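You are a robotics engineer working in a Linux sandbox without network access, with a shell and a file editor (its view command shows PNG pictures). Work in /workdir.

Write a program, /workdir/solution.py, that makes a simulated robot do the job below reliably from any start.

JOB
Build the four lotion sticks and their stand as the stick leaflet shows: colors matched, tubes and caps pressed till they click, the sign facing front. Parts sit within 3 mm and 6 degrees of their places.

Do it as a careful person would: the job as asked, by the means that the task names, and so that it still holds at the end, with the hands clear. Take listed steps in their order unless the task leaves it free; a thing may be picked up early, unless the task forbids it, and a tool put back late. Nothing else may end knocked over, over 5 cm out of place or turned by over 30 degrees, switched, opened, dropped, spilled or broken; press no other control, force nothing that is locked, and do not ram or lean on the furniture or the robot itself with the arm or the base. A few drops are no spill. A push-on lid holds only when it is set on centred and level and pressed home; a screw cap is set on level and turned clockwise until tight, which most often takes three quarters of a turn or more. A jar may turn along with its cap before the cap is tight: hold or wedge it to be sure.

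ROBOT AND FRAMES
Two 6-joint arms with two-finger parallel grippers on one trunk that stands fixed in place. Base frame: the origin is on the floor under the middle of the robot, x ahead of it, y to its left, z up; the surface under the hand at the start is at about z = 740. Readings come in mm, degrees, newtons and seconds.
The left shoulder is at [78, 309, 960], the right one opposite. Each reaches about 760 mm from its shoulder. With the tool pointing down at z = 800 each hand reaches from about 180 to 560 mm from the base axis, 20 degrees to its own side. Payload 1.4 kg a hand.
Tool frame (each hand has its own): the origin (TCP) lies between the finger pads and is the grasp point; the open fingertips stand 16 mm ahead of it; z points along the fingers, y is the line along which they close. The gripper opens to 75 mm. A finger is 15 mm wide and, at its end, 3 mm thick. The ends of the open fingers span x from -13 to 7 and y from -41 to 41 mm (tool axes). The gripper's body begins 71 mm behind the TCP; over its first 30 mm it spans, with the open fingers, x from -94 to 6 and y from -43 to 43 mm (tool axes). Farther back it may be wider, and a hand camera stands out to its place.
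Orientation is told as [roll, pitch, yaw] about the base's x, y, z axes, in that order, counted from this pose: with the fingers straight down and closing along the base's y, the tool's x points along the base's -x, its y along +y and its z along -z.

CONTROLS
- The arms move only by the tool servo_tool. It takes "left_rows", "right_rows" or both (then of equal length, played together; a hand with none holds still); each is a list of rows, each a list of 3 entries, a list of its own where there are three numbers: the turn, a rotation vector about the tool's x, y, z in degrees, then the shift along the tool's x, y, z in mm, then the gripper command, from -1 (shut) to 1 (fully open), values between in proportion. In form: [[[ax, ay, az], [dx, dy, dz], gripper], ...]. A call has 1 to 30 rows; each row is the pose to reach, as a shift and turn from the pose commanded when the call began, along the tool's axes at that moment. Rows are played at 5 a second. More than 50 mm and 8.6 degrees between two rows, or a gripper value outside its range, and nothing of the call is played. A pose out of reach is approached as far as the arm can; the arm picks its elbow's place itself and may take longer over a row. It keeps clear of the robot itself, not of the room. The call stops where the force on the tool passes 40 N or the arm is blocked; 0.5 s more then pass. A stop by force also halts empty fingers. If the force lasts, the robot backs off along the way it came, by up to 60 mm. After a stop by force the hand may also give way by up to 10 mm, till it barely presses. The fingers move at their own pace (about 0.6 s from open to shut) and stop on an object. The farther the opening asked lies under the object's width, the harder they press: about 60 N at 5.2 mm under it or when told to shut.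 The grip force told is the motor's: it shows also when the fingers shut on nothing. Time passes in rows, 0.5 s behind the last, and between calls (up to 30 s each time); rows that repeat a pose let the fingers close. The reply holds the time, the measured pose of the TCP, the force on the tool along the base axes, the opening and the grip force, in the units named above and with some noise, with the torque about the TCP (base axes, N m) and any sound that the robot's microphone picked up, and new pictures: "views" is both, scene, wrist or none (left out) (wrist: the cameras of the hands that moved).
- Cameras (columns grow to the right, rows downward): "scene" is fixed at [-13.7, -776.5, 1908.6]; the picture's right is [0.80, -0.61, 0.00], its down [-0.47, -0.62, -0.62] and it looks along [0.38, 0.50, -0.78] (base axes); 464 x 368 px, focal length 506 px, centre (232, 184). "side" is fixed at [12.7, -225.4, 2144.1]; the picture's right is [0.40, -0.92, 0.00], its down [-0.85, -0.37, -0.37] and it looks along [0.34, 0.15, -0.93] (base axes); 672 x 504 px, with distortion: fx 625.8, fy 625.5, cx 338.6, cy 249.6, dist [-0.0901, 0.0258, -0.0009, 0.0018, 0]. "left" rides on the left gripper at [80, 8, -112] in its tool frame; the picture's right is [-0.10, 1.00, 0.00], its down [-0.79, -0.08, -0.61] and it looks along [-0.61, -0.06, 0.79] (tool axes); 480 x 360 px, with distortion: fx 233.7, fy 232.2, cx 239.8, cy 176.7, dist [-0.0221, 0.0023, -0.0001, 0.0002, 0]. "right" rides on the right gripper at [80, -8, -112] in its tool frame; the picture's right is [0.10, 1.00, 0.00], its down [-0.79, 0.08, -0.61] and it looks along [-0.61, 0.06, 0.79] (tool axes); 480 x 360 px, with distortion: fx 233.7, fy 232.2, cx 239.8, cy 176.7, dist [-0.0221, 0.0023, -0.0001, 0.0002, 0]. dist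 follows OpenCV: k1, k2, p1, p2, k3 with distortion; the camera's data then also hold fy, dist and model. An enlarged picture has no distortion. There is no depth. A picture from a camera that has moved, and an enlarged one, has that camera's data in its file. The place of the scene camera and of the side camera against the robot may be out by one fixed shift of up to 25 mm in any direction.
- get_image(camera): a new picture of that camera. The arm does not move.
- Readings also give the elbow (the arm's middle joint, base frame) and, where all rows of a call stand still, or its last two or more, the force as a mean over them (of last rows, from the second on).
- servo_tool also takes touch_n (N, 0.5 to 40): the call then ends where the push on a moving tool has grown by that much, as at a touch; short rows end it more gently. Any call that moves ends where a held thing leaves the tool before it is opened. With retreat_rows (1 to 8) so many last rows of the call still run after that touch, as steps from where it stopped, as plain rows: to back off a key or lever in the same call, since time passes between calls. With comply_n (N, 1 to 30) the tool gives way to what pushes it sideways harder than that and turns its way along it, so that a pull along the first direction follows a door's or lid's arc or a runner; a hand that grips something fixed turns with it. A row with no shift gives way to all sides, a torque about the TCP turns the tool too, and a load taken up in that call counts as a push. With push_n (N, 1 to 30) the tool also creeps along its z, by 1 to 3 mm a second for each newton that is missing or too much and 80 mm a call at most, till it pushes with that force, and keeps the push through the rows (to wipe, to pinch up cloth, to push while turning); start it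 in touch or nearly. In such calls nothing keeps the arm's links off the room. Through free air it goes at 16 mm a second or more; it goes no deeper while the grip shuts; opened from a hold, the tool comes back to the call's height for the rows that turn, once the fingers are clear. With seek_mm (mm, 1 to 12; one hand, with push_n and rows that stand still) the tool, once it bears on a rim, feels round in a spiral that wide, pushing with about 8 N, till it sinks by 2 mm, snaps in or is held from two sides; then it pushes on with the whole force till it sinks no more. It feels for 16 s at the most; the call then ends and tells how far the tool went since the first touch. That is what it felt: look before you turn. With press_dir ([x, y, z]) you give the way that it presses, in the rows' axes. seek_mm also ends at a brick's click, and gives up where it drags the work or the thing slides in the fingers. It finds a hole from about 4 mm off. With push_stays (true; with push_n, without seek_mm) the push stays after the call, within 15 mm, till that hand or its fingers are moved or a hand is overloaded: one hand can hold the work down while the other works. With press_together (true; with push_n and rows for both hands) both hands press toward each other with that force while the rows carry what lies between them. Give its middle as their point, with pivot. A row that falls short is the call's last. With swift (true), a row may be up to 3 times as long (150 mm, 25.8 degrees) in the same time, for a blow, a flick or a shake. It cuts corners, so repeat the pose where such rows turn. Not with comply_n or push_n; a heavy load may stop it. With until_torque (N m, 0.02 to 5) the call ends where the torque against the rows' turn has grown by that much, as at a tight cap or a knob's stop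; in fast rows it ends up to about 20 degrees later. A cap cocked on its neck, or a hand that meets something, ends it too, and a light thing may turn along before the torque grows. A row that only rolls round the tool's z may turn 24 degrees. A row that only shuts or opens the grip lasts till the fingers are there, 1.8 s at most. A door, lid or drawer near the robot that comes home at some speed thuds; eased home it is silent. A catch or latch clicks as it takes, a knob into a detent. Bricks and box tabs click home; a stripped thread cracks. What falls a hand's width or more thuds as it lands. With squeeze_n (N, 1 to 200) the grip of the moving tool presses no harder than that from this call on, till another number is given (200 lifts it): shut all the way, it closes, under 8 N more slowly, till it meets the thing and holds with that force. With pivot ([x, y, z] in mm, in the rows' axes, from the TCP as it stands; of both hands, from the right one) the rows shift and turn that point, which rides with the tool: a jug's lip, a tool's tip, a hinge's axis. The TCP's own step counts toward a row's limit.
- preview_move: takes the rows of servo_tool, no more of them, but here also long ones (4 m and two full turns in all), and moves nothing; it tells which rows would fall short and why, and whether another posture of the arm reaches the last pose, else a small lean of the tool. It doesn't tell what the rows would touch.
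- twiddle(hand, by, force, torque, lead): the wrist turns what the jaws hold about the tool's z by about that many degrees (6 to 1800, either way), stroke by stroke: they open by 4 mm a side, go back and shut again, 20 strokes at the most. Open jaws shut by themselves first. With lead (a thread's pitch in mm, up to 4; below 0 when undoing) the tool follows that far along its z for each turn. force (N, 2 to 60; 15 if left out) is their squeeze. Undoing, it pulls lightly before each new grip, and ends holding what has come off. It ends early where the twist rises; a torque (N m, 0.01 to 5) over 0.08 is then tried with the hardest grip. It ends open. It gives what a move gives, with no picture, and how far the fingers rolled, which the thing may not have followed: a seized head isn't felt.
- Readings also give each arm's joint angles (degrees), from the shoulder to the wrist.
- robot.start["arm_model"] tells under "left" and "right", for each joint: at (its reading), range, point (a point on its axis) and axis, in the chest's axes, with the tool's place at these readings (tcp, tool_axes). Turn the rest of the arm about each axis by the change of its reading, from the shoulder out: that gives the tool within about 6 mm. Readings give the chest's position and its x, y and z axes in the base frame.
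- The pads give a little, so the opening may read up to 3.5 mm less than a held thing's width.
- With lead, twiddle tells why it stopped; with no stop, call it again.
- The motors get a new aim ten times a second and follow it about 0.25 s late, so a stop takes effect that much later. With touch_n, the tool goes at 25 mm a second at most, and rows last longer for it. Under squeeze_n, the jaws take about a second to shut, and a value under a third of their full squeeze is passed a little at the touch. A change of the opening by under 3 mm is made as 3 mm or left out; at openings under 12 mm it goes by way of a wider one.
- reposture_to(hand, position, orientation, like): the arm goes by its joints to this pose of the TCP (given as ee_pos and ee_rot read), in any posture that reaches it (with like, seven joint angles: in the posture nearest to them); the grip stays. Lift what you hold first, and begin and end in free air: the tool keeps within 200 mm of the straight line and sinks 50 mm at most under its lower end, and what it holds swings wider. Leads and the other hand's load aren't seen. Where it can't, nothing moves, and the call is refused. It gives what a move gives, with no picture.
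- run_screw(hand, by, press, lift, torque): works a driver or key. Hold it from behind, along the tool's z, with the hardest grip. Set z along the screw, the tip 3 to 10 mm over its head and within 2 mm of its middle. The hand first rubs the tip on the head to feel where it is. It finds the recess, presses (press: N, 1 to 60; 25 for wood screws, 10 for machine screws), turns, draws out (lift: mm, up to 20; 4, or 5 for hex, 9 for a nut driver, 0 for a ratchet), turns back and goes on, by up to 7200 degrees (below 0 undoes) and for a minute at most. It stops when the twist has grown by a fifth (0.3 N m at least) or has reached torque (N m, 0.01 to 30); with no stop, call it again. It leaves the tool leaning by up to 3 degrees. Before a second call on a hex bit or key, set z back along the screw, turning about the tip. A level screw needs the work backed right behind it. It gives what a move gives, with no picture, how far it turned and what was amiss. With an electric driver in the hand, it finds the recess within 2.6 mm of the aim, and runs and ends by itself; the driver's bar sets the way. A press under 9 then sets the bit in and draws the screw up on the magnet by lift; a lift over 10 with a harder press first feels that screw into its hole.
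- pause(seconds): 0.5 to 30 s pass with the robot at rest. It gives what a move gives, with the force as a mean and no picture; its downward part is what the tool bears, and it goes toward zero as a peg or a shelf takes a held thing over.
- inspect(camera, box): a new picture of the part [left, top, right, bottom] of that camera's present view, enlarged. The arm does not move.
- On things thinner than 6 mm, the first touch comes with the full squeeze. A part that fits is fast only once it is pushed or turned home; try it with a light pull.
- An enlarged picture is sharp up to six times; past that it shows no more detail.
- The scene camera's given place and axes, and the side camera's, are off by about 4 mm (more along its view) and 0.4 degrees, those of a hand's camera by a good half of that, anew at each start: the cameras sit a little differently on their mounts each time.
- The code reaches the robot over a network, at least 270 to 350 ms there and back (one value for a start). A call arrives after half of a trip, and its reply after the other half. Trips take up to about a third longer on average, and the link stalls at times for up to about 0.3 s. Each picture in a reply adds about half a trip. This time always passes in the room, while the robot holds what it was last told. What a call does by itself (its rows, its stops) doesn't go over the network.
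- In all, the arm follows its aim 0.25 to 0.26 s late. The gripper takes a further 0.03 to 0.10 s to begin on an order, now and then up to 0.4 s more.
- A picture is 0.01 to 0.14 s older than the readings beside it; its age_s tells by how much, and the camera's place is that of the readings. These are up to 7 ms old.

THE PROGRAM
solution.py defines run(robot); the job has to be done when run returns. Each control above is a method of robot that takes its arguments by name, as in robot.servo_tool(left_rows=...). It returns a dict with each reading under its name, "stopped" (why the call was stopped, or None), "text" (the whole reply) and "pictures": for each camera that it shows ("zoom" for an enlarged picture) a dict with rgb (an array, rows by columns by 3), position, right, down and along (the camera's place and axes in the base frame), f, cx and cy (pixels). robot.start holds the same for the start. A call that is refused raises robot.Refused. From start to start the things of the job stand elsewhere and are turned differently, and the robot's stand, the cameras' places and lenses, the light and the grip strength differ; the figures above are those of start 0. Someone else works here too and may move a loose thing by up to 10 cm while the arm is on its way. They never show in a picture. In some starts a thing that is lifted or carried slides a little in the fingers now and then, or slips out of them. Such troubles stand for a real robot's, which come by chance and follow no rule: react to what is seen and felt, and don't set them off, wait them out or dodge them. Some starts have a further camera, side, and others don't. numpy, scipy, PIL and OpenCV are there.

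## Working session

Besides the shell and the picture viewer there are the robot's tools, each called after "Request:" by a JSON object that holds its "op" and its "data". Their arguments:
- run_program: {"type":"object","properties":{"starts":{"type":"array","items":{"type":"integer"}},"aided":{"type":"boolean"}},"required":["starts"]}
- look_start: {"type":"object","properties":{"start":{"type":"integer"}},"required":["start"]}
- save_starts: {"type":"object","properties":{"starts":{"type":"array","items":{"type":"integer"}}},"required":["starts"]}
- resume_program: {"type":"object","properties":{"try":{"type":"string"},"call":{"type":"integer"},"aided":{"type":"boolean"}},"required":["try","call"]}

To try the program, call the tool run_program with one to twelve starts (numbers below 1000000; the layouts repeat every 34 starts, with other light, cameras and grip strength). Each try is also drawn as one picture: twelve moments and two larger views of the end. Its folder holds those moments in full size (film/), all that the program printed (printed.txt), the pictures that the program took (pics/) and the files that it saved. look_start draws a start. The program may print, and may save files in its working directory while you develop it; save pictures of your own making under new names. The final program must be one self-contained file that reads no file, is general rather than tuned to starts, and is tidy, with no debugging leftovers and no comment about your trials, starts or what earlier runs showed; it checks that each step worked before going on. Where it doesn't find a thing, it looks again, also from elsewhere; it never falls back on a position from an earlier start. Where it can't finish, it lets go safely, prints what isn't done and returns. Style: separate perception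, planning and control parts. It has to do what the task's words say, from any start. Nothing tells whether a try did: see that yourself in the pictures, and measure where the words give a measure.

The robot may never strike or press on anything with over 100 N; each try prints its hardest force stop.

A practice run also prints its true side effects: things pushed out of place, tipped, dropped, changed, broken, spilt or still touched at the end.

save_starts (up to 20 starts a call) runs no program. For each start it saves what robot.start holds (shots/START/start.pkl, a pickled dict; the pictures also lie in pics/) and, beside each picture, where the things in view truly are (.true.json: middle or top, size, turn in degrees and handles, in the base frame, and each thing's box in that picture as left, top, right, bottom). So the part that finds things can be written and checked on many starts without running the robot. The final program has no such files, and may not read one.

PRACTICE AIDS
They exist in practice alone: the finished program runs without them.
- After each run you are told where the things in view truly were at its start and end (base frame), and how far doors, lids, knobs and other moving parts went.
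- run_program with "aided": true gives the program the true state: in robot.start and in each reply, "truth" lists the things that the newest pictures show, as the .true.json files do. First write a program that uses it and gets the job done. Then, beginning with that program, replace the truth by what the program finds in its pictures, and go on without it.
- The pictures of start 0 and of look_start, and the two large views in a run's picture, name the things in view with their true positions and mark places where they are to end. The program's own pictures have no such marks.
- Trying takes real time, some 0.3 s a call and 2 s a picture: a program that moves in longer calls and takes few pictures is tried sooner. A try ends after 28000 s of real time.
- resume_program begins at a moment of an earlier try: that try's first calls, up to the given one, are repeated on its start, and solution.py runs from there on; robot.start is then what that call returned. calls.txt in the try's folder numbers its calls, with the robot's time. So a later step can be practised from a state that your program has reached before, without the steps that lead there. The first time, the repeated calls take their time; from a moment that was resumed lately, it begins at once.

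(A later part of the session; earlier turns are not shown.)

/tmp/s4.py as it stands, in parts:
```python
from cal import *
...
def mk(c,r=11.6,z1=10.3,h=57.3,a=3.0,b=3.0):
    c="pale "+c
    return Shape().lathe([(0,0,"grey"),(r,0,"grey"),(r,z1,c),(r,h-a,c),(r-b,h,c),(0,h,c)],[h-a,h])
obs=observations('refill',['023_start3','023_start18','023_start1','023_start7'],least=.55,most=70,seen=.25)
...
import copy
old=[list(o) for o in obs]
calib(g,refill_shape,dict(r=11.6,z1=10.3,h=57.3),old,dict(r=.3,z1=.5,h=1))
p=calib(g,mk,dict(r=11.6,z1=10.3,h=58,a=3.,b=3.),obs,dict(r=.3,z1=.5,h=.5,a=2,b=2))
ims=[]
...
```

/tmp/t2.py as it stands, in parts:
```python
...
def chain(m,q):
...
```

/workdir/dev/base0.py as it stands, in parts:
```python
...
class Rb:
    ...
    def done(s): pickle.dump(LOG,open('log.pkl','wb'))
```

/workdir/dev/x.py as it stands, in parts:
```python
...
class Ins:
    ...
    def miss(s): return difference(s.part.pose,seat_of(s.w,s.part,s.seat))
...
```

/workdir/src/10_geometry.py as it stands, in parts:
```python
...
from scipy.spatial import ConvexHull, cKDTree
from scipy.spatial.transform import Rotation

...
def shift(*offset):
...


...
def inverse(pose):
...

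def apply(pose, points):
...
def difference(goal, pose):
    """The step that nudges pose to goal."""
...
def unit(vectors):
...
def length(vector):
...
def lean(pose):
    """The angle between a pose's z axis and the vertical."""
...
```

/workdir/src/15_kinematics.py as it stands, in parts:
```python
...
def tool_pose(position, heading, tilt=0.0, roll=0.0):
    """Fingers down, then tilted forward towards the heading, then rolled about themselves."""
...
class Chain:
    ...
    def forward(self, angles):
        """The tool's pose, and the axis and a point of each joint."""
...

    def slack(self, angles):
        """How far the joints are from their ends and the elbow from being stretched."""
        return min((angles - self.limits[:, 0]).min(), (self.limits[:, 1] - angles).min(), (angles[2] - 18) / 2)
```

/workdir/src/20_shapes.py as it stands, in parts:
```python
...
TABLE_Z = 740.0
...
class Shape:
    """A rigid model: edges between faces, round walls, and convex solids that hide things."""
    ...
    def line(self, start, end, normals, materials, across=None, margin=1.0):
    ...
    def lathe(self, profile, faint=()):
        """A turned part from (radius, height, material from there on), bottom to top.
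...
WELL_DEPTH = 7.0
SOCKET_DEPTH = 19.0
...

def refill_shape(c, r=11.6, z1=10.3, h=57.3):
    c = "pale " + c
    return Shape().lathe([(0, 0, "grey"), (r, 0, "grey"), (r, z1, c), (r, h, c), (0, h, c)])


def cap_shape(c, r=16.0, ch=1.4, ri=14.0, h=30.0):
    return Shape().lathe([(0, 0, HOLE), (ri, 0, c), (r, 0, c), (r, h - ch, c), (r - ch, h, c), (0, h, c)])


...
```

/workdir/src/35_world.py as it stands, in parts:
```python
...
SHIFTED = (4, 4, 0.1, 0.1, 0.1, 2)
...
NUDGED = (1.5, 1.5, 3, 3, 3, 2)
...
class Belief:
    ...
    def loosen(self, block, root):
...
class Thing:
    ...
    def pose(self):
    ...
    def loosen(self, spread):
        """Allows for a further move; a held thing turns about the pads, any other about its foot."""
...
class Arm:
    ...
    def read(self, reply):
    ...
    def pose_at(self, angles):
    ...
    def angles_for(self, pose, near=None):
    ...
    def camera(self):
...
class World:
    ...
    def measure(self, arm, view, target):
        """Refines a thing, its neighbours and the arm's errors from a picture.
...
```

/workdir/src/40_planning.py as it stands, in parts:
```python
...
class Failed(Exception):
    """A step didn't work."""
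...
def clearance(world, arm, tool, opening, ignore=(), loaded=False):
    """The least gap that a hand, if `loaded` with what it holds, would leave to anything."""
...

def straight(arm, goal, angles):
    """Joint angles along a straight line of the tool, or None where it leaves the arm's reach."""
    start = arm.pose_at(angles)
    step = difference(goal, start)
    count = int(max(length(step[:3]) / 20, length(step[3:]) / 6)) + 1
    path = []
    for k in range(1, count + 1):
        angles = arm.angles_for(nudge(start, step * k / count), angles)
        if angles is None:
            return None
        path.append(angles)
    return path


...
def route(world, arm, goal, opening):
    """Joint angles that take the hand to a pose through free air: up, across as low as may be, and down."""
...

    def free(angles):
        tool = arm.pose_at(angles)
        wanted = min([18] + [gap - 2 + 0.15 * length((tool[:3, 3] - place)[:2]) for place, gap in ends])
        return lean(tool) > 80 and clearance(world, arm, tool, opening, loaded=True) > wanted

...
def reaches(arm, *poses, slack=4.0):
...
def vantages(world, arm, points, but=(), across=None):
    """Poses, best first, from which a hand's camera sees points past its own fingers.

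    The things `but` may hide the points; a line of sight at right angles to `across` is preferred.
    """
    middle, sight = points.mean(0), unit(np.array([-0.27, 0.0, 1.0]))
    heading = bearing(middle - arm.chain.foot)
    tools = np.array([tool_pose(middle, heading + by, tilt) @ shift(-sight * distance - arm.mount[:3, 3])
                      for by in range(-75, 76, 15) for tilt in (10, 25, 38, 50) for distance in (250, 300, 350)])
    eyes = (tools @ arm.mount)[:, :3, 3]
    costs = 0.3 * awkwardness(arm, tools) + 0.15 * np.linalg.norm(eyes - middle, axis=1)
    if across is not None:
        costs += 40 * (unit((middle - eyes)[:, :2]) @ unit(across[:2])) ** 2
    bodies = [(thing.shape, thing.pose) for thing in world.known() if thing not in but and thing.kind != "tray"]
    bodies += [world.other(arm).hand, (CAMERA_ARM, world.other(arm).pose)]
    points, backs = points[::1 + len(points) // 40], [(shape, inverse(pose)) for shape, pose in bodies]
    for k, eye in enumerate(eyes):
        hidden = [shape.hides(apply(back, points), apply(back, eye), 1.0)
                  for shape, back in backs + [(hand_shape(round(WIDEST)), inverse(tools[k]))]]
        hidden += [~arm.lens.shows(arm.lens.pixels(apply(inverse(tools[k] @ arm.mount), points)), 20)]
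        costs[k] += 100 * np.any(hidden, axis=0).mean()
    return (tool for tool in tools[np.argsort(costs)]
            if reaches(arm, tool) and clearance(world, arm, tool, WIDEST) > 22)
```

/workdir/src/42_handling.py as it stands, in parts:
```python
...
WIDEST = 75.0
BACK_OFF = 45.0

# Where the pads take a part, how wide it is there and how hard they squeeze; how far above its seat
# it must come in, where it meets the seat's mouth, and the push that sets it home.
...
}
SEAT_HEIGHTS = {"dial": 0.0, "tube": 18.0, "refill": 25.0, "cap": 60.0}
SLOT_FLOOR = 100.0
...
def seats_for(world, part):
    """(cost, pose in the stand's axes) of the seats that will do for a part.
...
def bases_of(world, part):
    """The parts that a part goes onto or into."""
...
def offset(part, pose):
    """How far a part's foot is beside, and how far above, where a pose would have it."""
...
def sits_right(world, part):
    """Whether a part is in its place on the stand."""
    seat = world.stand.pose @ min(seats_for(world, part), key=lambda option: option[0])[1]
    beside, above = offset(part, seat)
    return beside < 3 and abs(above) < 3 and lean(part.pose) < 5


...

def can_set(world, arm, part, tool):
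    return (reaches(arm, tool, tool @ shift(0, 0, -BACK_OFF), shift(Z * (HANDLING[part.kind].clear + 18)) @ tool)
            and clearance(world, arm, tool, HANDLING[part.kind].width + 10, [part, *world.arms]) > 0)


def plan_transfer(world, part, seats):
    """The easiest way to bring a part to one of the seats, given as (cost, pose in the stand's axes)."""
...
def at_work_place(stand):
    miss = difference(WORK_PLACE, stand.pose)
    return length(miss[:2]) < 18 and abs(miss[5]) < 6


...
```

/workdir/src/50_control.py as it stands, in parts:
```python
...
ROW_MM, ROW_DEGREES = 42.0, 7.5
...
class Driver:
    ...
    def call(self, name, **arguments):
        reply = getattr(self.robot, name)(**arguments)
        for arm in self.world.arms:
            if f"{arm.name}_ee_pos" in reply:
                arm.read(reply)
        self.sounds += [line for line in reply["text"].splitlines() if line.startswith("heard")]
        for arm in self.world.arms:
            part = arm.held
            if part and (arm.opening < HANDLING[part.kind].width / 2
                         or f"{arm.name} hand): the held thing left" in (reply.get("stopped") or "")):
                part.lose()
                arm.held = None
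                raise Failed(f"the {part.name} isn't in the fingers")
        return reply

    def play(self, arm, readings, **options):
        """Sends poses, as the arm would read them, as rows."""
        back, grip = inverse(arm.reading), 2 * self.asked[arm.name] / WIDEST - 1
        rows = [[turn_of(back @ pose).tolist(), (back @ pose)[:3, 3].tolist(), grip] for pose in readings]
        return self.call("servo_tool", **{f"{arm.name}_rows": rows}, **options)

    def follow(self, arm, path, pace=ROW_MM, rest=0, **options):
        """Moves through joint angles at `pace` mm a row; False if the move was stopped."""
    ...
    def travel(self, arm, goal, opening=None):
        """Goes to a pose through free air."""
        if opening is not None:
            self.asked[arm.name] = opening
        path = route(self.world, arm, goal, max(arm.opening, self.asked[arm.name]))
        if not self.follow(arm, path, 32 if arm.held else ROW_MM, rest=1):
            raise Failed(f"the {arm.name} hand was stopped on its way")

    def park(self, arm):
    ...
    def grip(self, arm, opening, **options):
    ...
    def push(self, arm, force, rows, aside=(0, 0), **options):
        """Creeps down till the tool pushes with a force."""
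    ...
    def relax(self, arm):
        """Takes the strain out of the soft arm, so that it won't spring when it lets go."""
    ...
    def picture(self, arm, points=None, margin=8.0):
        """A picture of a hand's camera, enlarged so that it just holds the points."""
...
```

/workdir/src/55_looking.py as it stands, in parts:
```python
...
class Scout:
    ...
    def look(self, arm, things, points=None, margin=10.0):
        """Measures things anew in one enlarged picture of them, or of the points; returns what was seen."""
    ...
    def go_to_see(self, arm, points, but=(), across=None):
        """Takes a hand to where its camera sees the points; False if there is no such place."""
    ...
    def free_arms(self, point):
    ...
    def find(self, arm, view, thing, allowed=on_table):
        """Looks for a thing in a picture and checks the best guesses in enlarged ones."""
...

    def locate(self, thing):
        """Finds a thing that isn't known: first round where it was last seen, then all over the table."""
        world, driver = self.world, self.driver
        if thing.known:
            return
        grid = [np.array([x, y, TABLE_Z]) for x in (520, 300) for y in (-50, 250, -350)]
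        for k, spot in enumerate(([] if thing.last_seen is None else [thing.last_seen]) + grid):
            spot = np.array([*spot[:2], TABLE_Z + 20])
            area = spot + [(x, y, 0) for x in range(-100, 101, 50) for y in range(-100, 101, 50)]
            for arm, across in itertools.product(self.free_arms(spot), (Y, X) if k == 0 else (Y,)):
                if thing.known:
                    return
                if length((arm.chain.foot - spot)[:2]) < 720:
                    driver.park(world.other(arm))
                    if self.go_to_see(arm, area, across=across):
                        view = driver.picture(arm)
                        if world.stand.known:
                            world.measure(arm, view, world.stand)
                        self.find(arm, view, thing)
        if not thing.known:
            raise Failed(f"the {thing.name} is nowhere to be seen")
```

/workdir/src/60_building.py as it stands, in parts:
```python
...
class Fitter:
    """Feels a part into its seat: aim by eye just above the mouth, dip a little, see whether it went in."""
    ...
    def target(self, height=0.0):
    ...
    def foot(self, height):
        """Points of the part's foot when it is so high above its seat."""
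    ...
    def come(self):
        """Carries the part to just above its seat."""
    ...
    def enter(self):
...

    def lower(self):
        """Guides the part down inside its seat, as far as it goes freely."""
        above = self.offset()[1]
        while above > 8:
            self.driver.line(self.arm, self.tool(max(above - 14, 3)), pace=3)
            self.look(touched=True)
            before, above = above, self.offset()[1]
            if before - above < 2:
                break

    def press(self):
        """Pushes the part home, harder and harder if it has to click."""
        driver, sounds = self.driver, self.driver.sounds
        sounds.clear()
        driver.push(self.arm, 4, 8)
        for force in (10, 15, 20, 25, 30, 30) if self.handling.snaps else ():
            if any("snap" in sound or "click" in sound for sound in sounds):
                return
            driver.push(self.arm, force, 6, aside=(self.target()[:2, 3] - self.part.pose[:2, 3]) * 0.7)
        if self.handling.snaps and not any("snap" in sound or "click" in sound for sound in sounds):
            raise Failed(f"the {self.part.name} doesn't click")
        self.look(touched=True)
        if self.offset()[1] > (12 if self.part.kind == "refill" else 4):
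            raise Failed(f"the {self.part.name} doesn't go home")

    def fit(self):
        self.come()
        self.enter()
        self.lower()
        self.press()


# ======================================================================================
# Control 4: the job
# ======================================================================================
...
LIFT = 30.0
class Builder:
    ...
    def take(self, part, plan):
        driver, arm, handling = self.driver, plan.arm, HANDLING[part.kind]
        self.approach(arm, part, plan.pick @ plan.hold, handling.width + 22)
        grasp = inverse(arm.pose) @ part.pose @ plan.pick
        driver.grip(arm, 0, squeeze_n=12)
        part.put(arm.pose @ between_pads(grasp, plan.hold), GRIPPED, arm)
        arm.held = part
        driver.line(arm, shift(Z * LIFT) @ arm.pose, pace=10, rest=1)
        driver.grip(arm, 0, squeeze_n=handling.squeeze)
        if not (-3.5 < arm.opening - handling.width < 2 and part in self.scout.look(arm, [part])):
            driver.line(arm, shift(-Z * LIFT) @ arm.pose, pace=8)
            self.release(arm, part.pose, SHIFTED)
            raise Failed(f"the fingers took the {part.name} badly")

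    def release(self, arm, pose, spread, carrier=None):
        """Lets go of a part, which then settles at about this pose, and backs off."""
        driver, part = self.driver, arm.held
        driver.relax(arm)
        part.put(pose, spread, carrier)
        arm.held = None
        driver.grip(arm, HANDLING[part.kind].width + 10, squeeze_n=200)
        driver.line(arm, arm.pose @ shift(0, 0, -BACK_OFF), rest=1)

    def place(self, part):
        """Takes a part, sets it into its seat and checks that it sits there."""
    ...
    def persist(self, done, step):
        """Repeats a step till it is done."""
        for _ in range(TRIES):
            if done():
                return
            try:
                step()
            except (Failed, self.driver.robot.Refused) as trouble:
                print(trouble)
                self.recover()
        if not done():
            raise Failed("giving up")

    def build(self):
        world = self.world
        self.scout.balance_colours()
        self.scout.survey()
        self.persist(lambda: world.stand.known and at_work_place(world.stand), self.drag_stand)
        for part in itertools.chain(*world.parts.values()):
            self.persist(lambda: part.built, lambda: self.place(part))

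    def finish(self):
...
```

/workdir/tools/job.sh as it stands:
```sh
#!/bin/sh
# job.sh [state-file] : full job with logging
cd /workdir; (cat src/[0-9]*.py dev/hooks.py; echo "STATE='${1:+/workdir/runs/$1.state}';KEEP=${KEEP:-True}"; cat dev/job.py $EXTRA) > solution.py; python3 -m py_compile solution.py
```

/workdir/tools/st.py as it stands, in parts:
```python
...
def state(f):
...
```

View /tmp/m.png

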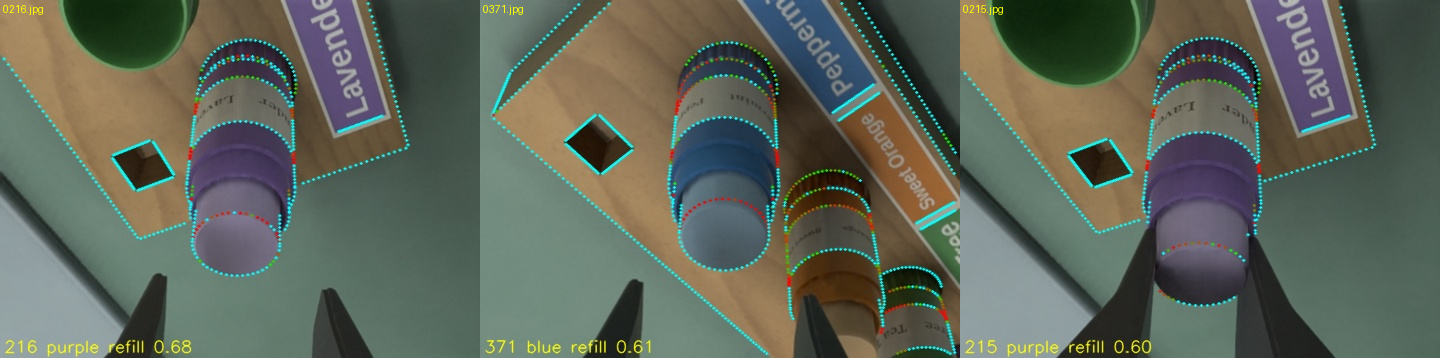

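```bash
cd /workdir && sed -i '1i import sys;sys.path.insert(0,"/workdir/tools")' /tmp/s4.py && python3 /tmp/s4.py | tail -5
```

```text
refill 61 views
[41. 40. 39. 38. 38. 38. 38. 38.]
{'r': '11.60±0.06', 'z1': '10.41±0.07', 'h': '56.97±0.29'} [0.76 0.41]
{'r': '11.45±0.05', 'z1': '10.71±0.08', 'h': '57.99±0.28', 'a': '2.13±0.11', 'b': '0.96±0.06'} [0.81 0.3 ]
```

View /tmp/m.png

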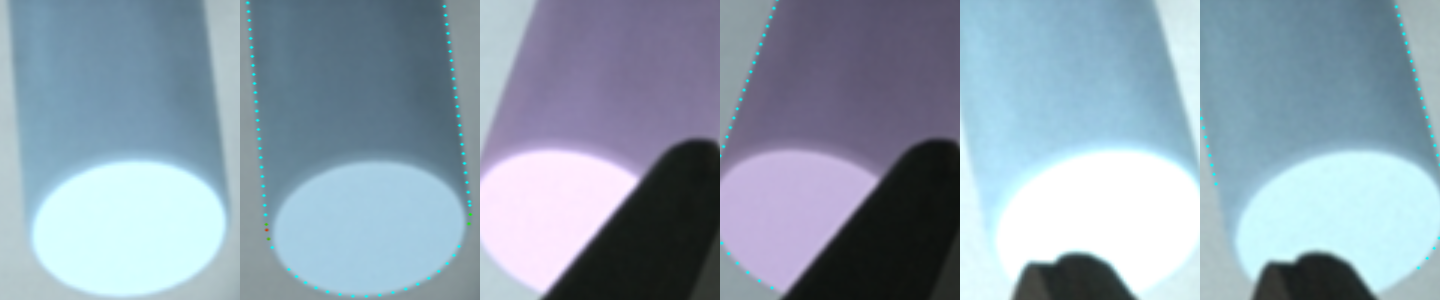

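```bash
cd /workdir && mkdir -p bak && cp -r src bak/src_023 && sed -i 's/\[h-a,h\])/[h-a])/; s/a=3.,b=3./a=1.5,b=1./; /^calib(g,refill/d' /tmp/s4.py && python3 /tmp/s4.py | tail -1
cat > tools/ed.py <<'E'
def sub(f,a,b,n=1):
    f='/workdir/'+f;s=open(f).read();assert s.count(a)>=1,(f,a);open(f,'w').write(s.replace(a,b) if n==0 else s.replace(a,b,n))
def cut(f,a,b,new):
    f='/workdir/'+f;s=open(f).read();i=s.index(a);j=s.index(b,i+1) if b else len(s);open(f,'w').write(s[:i]+new+s[j:])
E
```

```text
{'r': '11.40±0.05', 'z1': '10.96±0.07', 'h': '58.26±0.27', 'a': '1.96±0.14', 'b': '0.73±0.02'} [0.76 0.35]
```

```bash
cd /workdir && awk -F'[[ ]' '$2>=322 && $2<=335' runs/023_start7/dev.txt | cut -c1-150; grep -h "^\[.*\] held" runs/023*/dev.txt | awk '{print $NF}' | sort -n | uniq -c | tr '\n' ' '
```

```text
[322 511s]   R n=12 [  26.5 -396.8  113.1] err [ 1.6 -1.5  2.6] at [ 292.2 -351.7 1003.3] F [2.3 0.3 0.2] w 33.5 0.0 
[323 514s]   L n=9 [ -37.3 -279.6 -113.6] err [-0.6 -1.8  1.7] at [255.7  72.  891.7] F [ 0.  -0.2  0.6] w 44.8 0.0 
[324 514s]   fit217 pRef:0.58 Sta:0.93 pTub:0.80 pDia:0.62 (7) seen 0.40 [ 0.2  1.8 -0.  -0.4 -0.1 -0.2] [-0.4 -1.2  1.   0.8  0.  -0. ]
[324 514s]   fit218 pRef:0.57 Sta:0.93 pTub:0.81 pDia:0.64 (5) seen 0.40 [ 0.1  1.7  0.  -0.3 -0.1 -0.2] [-0.4 -1.2  1.   0.8  0.  -0. ]
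[325 516s]   L n=3 [  4.2  -5.4 -23.9] err [-0.8  1.4 -1.3] at [259.1  68.9 867.5] F [-2.2  2.1 -0.4] w 44.8 0.1 
[326 516s]   fit219 pRef:0.62 Sta:0.94 pTub:0.81 pDia:0.67 (7) seen 0.40 [ 0.7  0.6 -0.1 -0.1 -0.   0. ] [ 0.  -0.2 -0.1  0.2  0.  -0. ]
[326 516s]   fit220 pRef:0.62 Sta:0.94 pTub:0.81 pDia:0.67 (5) seen 0.40 [ 0.7  0.7 -0.  -0.1 -0.   0. ] [ 0.  -0.2 -0.1  0.2  0.  -0. ]
[327 518s]   L n=2 [  2.8  -5.  -14.3] err [ 0.5 -1.6  1.5] at [263.1  62.7 855. ] F [0.8 0.8 1.8] w 44.8 0.1 
[328 519s]   L n=1 [ 0.6  0.5 -7.3] err [-0.   0.6 -0.9] at [263.6  63.8 846.8] F [ 1.  -2.4  0.2] w 44.8 0.0 
[329 522s]   L n=2 [0. 0. 0.] squeeze_n=12 err [ 0.4 -0.3  0. ] at [264.   63.5 846.8] F [-1.1  0.3  0.2] w 26.6 14.3 
[330 524s]   L n=5 [-0.1  0.1 30.2] err [-0.2  1.1 -1.8] at [263.7  64.5 874.9] F [ 0.1 -0.7 -2.4] w 26.6 13.9 
[331 525s]   L n=2 [0. 0. 0.] squeeze_n=15 err [0.  0.  0.1] at [263.7  64.5 875. ] F [ 0.6 -1.1 -2.2] w 26.6 14.1 
[332 526s]   L n=4 [  0.1  -0.1 -30.2] err [ 0.6 -0.7  1.6] at [264.2  63.7 846.6] F [-0.5 -0.5  2.3] w 26.6 14.3 
[333 528s]   L n=5 [0. 0. 0.] push_n=1 comply_n=1 err [-0.2  0.  -0.2] at [264.   63.6 846.4] F [ 1.  -1.5  2.7] w 26.6 13.9 
[334 530s]   L n=2 [0. 0. 0.] squeeze_n=200 err [-0.2  0.  -0.2] at [263.8  63.7 846.2] F [ 0.  -0.8  2. ] w 33.6 0.0 
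[335 532s]   L n=5 [-8.3  8.4 43.9] err [ 0.4  0.2 -1.9] at [256.   72.  887.7] F [ 1.2  0.3 -1. ] w 33.6 0.1 
[335 532s] TROUBLE the fingers took the purple refill badly ['g', 'place', 'g', 'take']
      1 3.1       1 3.4      11 5.0       4 5.1       1 5.3       2 15.1       3 15.3       1 15.4       4 21.4       6 21.6       2 21.7       1 21.8       1 28.7       6 28.8       4 28.9       2 29.0       3 29.1       3 30.8       3 30.9       2 31.1 
```

```bash
cd /workdir && python3 - <<'E'
import sys;sys.path.insert(0,'tools')
from ed import *
cut('src/20_shapes.py','def refill_shape','def cap_shape','''def refill_shape(c, r=11.45, z1=10.9, h=58.0):
    c = "pale " + c
    return Shape().lathe([(0, 0, "grey"), (r, 0, "grey"), (r, z1, c), (r, h - 2, c), (r - 0.8, h, c), (0, h, c)], [h - 2])


''')
sub('src/15_kinematics.py','''    def slack(self''','''    def bones(self, angles):
        """Points along the middle of the links: those up to the elbow, the forearm, and the hand with its camera."""
        tool, _, points = self.forward(angles)
        knots = [points[0] - 100 * Z, *points, *apply(tool, [(-45, 0, -80), (80, 0, -115)])]
        bones = np.linspace(knots[:-1], knots[1:], 10, axis=1)
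        return [part.reshape(-1, 3) for part in np.split(bones, [3, 5])]

    def slack(self''')
sub('src/10_geometry.py','from scipy.spatial.transform','from scipy.spatial.distance import cdist\nfrom scipy.spatial.transform')
f='src/40_planning.py'
sub(f,'def straight(arm','''def elbow_room(world, arm, angles):
    """About the gap that an arm would leave to the other arm, and its hand to its own shoulder."""
    other, own = world.other(arm), arm.chain.bones(angles)
    return min(cdist(np.vstack(own), np.vstack(other.chain.bones(other.angles))).min() - 120,
               cdist(own[0], own[2]).min() - 72)


def straight(arm''')
sub(f,'''
    def free(angles):''','''    room = min([20] + [elbow_room(world, arm, angles) - 2 for angles in (arm.angles, end)])

    def free(angles):''')
sub(f,'''        return lean(tool) > 80 and clearance(world, arm, tool, opening, loaded=True) > wanted''','''        return (lean(tool) > 80 and elbow_room(world, arm, angles) > room
                and clearance(world, arm, tool, opening, loaded=True) > wanted)''')
sub(f,'''    return (tool for tool in tools[np.argsort(costs)]
            if reaches(arm, tool) and clearance(world, arm, tool, WIDEST) > 22)''','''    return (tool for tool in tools[np.argsort(costs)]
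            if reaches(arm, tool) and elbow_room(world, arm, arm.angles_for(tool)) > 25
            and clearance(world, arm, tool, WIDEST) > 22)''')
f='src/42_handling.py'
cut(f,'# Where the pads take','SEAT_HEIGHTS','''# Where the pads take a part, how wide it is there and how hard they squeeze; how far above its seat it
# must come in, meets the seat's mouth and is let go; and whether it clicks home.
Handling = namedtuple("Handling", "height width squeeze clear mouth short snaps")
HANDLING = {
    "dial": Handling(37, 5.4, 20, WELL_DEPTH, WELL_DEPTH, 0, False),
    "tube": Handling(30, 30.4, 40, 39, 7, 0, True),
    "refill": Handling(49, 23, 15, 45, 45, 8, False),
    "cap": Handling(20, 32, 40, 23, 10, 0, True),
    "post": Handling(122, 16, 40, SOCKET_DEPTH, SOCKET_DEPTH, 0, False),
    "sign": Handling(50, 4, 40, 50, 50, 0, False),
}
''')
sub(f,'beside < 3 and abs(above) < 3 and','beside < 3 and -8 < above < 3 and')
sub(f,'''def can_set(world, arm, part, tool):
    return (reaches(arm, tool, tool @ shift(0, 0, -BACK_OFF), shift(Z * (HANDLING[part.kind].clear + 18)) @ tool)
            and clearance(world, arm, tool, HANDLING[part.kind].width + 10, [part, *world.arms]) > 0)''','''def can_set(world, arm, part, tool):
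    handling = HANDLING[part.kind]
    return (reaches(arm, tool, tool @ shift(0, 0, -BACK_OFF), shift(Z * (handling.clear + 18)) @ tool)
            and clearance(world, arm, shift(Z * handling.short) @ tool, handling.width + 10,
                          [part, *bases_of(world, part)[:part.kind != "sign"], *world.arms]) > 0)''')
sub(f,'abs(miss[5]) < 6','abs(miss[5]) < 7')
f='src/50_control.py'
sub(f,'''        if not self.follow(arm, path, 32 if arm.held else ROW_MM, rest=1):
''','''        arrived = self.follow(arm, path, 32 if arm.held else ROW_MM, rest=1)
        if not arrived or length(difference(goal, arm.pose)) > 25:
''')
f='src/55_looking.py'
cut(f,'    def locate(self',None,'''    def locate(self, thing):
        """Finds a thing that isn't known: first from here, then round where it was last seen, then all over."""
        world, driver = self.world, self.driver
        if thing.known:
            return
        hints = [] if thing.last_seen is None else [thing.last_seen]
        if any(self.seek(arm, thing) for spot in hints for arm in self.free_arms(spot)[:1]):
            return
        for spot in hints * 2 + [(x, y) for x in (520, 300) for y in (-50, 250, -350)]:
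            area = np.array([(spot[0] + x, spot[1] + y, TABLE_Z + 20)
                             for x, y in itertools.product(range(-100, 101, 50), repeat=2)])
            for arm in self.free_arms(area[12]):
                if length((arm.chain.foot - area[12])[:2]) < 720:
                    driver.park(world.other(arm))
                    if self.go_to_see(arm, area, across=area[12] - arm.camera[:3, 3]) and self.seek(arm, thing):
                        return
        raise Failed(f"the {thing.name} is nowhere to be seen")

    def seek(self, arm, thing):
        view = self.driver.picture(arm)
        if self.world.stand.known:
            self.world.measure(arm, view, self.world.stand)
        return self.find(arm, view, thing)
''')
f='src/60_building.py'
cut(f,'    def lower(self','# ====','''    def lower(self):
        """Guides the part down inside its seat, as far as it goes freely."""
        above, lowest = self.offset()[1], self.handling.short + 2
        while above > lowest + 5:
            self.driver.line(self.arm, self.tool(max(above - 14, lowest)), pace=3)
            self.look(touched=True)
            before, above = above, self.offset()[1]
            if before - above < 2:
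                break

    def press(self):
        """Pushes the part home, harder and harder till it clicks or is seen to be down."""
        driver, handling = self.driver, self.handling
        driver.sounds.clear()
        for force in (4, 10, 15, 20, 25, 30, 30) if handling.snaps else (4, 6, 9):
            if force > 4 or not handling.short:
                aside = 0.7 * (self.target()[:2, 3] - self.part.pose[:2, 3])
                driver.push(self.arm, force, 7, aside, **({} if handling.snaps else {"comply_n": 2}))
            if not handling.snaps:
                self.look(touched=True)
            if driver.heard_click() if handling.snaps else self.offset()[1] < 3 + 1.5 * handling.short:
                return
        raise Failed(f"the {self.part.name} doesn't go home")

    def fit(self):
        self.come()
        self.enter()
        self.lower()
        self.press()
        self.driver.relax(self.arm)
        self.driver.park(self.world.other(self.arm))


''')
sub('src/50_control.py','''    def play(self''','''    def heard_click(self):
        return any(word in sound for sound in self.sounds for word in ("snap", "click"))

    def play(self''')
sub(f,'''        driver.grip(arm, 0, squeeze_n=12)
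''','''        driver.grip(arm, 0, squeeze_n=12)
        if not -3.5 < arm.opening - handling.width < (20 if part.kind == "sign" else 2):
            part.loosen(NUDGED if part.carrier else SHIFTED)
            raise Failed(f"the fingers missed the {part.name}")
''')
sub(f,'''            driver.line(arm, shift(-Z * LIFT) @ arm.pose, pace=8)
''','''            driver.line(arm, shift(-Z * LIFT) @ arm.pose, pace=8)
            driver.relax(arm)
''')
sub(f,'''        driver, part = self.driver, arm.held
        driver.relax(arm)
''','''        driver, part = self.driver, arm.held
''')
sub(f,'''        if not done():
            raise Failed("giving up")
''','''        return done()
''')
sub(f,'''            if done():
                return
''','''            if done():
                break
''')
sub(f,'''            self.persist(lambda: part.built, lambda: self.place(part))
''','''            if not self.persist(lambda: part.built, lambda: self.place(part)):
                return
''')
sub(f,'''        for arm in self.world.arms:
            try:
                if not arm.held:
                    self.driver.grip(arm, max(self.driver.asked[arm.name], min(arm.opening + 20, WIDEST)), squeeze_n=200)
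''','''        for arm in self.world.arms:
            try:
                if not arm.held and self.driver.asked[arm.name] == 0:
                    self.driver.grip(arm, min(arm.opening + 15, WIDEST), squeeze_n=200)
''')
E
cat > /tmp/s5.py <<'E'
import sys;sys.path.insert(0,'/workdir/tools')
from st import *
for r in('3','18'):
  for name,prev in (('purple cap','blue_refill'),('green cap','purple_cap'),('orange cap','green_cap'),('blue cap','orange_cap'),('first post','blue_cap'),('second post','first_post'),('sign','second_post'),('purple refill','blue_tube')):
    w=state(f'/workdir/runs/023_start{r}/{prev}.state');part=[t for t in w.things if t.name==name][0];t0=time.time()
    for a in w.arms: a.angles=a.angles_for(tool_pose((290,350*a.side,1000),0,5));a.pose=a.pose_at(a.angles)
    p=plan_transfer(w,part,seats_for(w,part));a=p.arm;H=HANDLING[part.kind]
    part.carrier=a;part.place=inverse(p.hold);a.held=part
    class S: driver=None;world=w
    f=Fitter(S,part,p.seat);a.angles=a.angles_for(f.tool(H.clear+18 if H.clear==H.mouth else H.mouth+10));a.pose=a.pose_at(a.angles);o=w.other(a)
    pts=np.vstack([f.foot(H.mouth+h) for h in (-8 if f.bases else 1,3,12)]);out=None
    for k,tool in enumerate(itertools.islice(vantages(w,o,pts,[part]+f.bases,pts.mean(0)-a.camera[:3,3]),8)):
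        try: path=route(w,o,tool,75)
        except Failed: continue
        o.angles=path[-1];o.pose=o.pose_at(o.angles);e=o.camera[:3,3]
        out=(k,len(path),tool[:3,3].round(),round(180-lean(tool)),'dist',round(length(e-pts.mean(0))),'angle',round(np.degrees(np.arccos(unit(e-pts.mean(0))@unit(a.camera[:3,3]-pts.mean(0))))),'room',[round(elbow_room(w,a,a.angles_for(f.tool(h)))) for h in(H.mouth+12,H.mouth,0)]);break
    print(r,name,a.name,*(out or ['none']),f'{time.time()-t0:.1f}s')
E
python3 /tmp/s5.py
```

```text
3 purple cap right 0 37 [155.  96. 952.] 50 dist 299 angle 59 room [47, 52, 49] 1.7s
3 green cap right 0 31 [180.  82. 952.] 50 dist 299 angle 73 room [45, 46, 45] 1.0s
3 orange cap right 0 34 [173.   2. 952.] 50 dist 299 angle 66 room [49, 49, 46] 1.6s
3 blue cap right 0 26 [203. -19. 952.] 50 dist 299 angle 68 room [47, 47, 45] 0.6s
3 first post left 0 20 [381. -43. 892.] 50 dist 298 angle 78 room [38, 36, 36] 0.6s
3 second post left 1 30 [ 220. -147.  892.] 50 dist 298 angle 76 room [52, 51, 51] 2.6s
3 sign right 0 29 [ 213.   19. 1020.] 50 dist 300 angle 80 room [38, 34, 17] 2.1s
3 purple refill right 0 41 [155.  97. 950.] 50 dist 299 angle 67 room [50, 50, 48] 2.1s
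18 purple cap right 1 31 [112. 116. 974.] 50 dist 348 angle 61 room [73, 71, 69] 2.1s
18 green cap right 0 27 [171.  95. 953.] 50 dist 298 angle 76 room [32, 32, 33] 1.1s
18 orange cap right 0 26 [174.  48. 953.] 50 dist 298 angle 79 room [33, 33, 33] 0.9s
18 blue cap right 0 26 [177.  -2. 953.] 50 dist 298 angle 72 room [36, 36, 37] 0.6s
18 first post left 0 14 [315. -55. 948.] 38 dist 349 angle 61 room [30, 27, 24] 0.5s
18 second post left 0 34 [ 188. -116.  892.] 50 dist 299 angle 79 room [76, 75, 76] 2.1s
18 sign right 1 24 [ 158.   40. 1042.] 50 dist 348 angle 76 room [65, 65, 55] 2.5s
18 purple refill right 4 20 [229. 253. 973.] 50 dist 348 angle 90 room [65, 64, 64] 3.7s
```

```bash
cd /workdir && python3 - <<'E'
import sys;sys.path.insert(0,'tools')
from ed import *
sub('src/42_handling.py',''',
                          [part, *bases_of(world, part)[:part.kind != "sign"], *world.arms]) > 0)''',''', [part, *world.arms]) > 0)''')
E
python3 /tmp/s5.py | grep refill; tools/job.sh; cat > tools/sum.py <<'E'
"""sum.py RUN : one line of retries per start, then the troubles"""
import re,glob,sys
for f in sorted(glob.glob(f'/workdir/runs/{sys.argv[1]}_*/dev.txt'),key=lambda f:int(f.split('start')[1].split('/')[0])):
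    t=open(f).read();o=[]
    for m in re.finditer(r'PLACED (\w+) (?:(\w)\w* )?(\w+) on stand .*lands (\d+) dips (\d+)',t):
        if int(m[5])>1 or m[1]=='False' or int(m[4])>5: o.append(f"{m[2] or ''}{m[3]}:{m[4]}/{m[5]}{'' if m[1]=='True' else '!'}")
    print(f.split('/')[3][4:],'drags',t.count('DRAGGED'),'placed',t.count('PLACED True'),*o,'oor',t.count('out of reach'),'thud',t.count('thud'))
    for m in list(re.finditer(r'\[(\d+) \d+s\] TROUBLE (.*?) \[(.*)\]',t))[:int(sys.argv[2]) if len(sys.argv)>2 else 4]:
        print('     ',m[1],m[2],'<',*[x for x in re.findall(r"'(\w+)'",m[3]) if x not in('g','call','play','follow','place')][-3:])
E
```

```text
3 purple refill right 0 41 [155.  97. 950.] 50 dist 299 angle 67 room [50, 50, 48] 2.1s
18 purple refill right 4 20 [229. 253. 973.] 50 dist 348 angle 90 room [65, 64, 64] 3.5s
```

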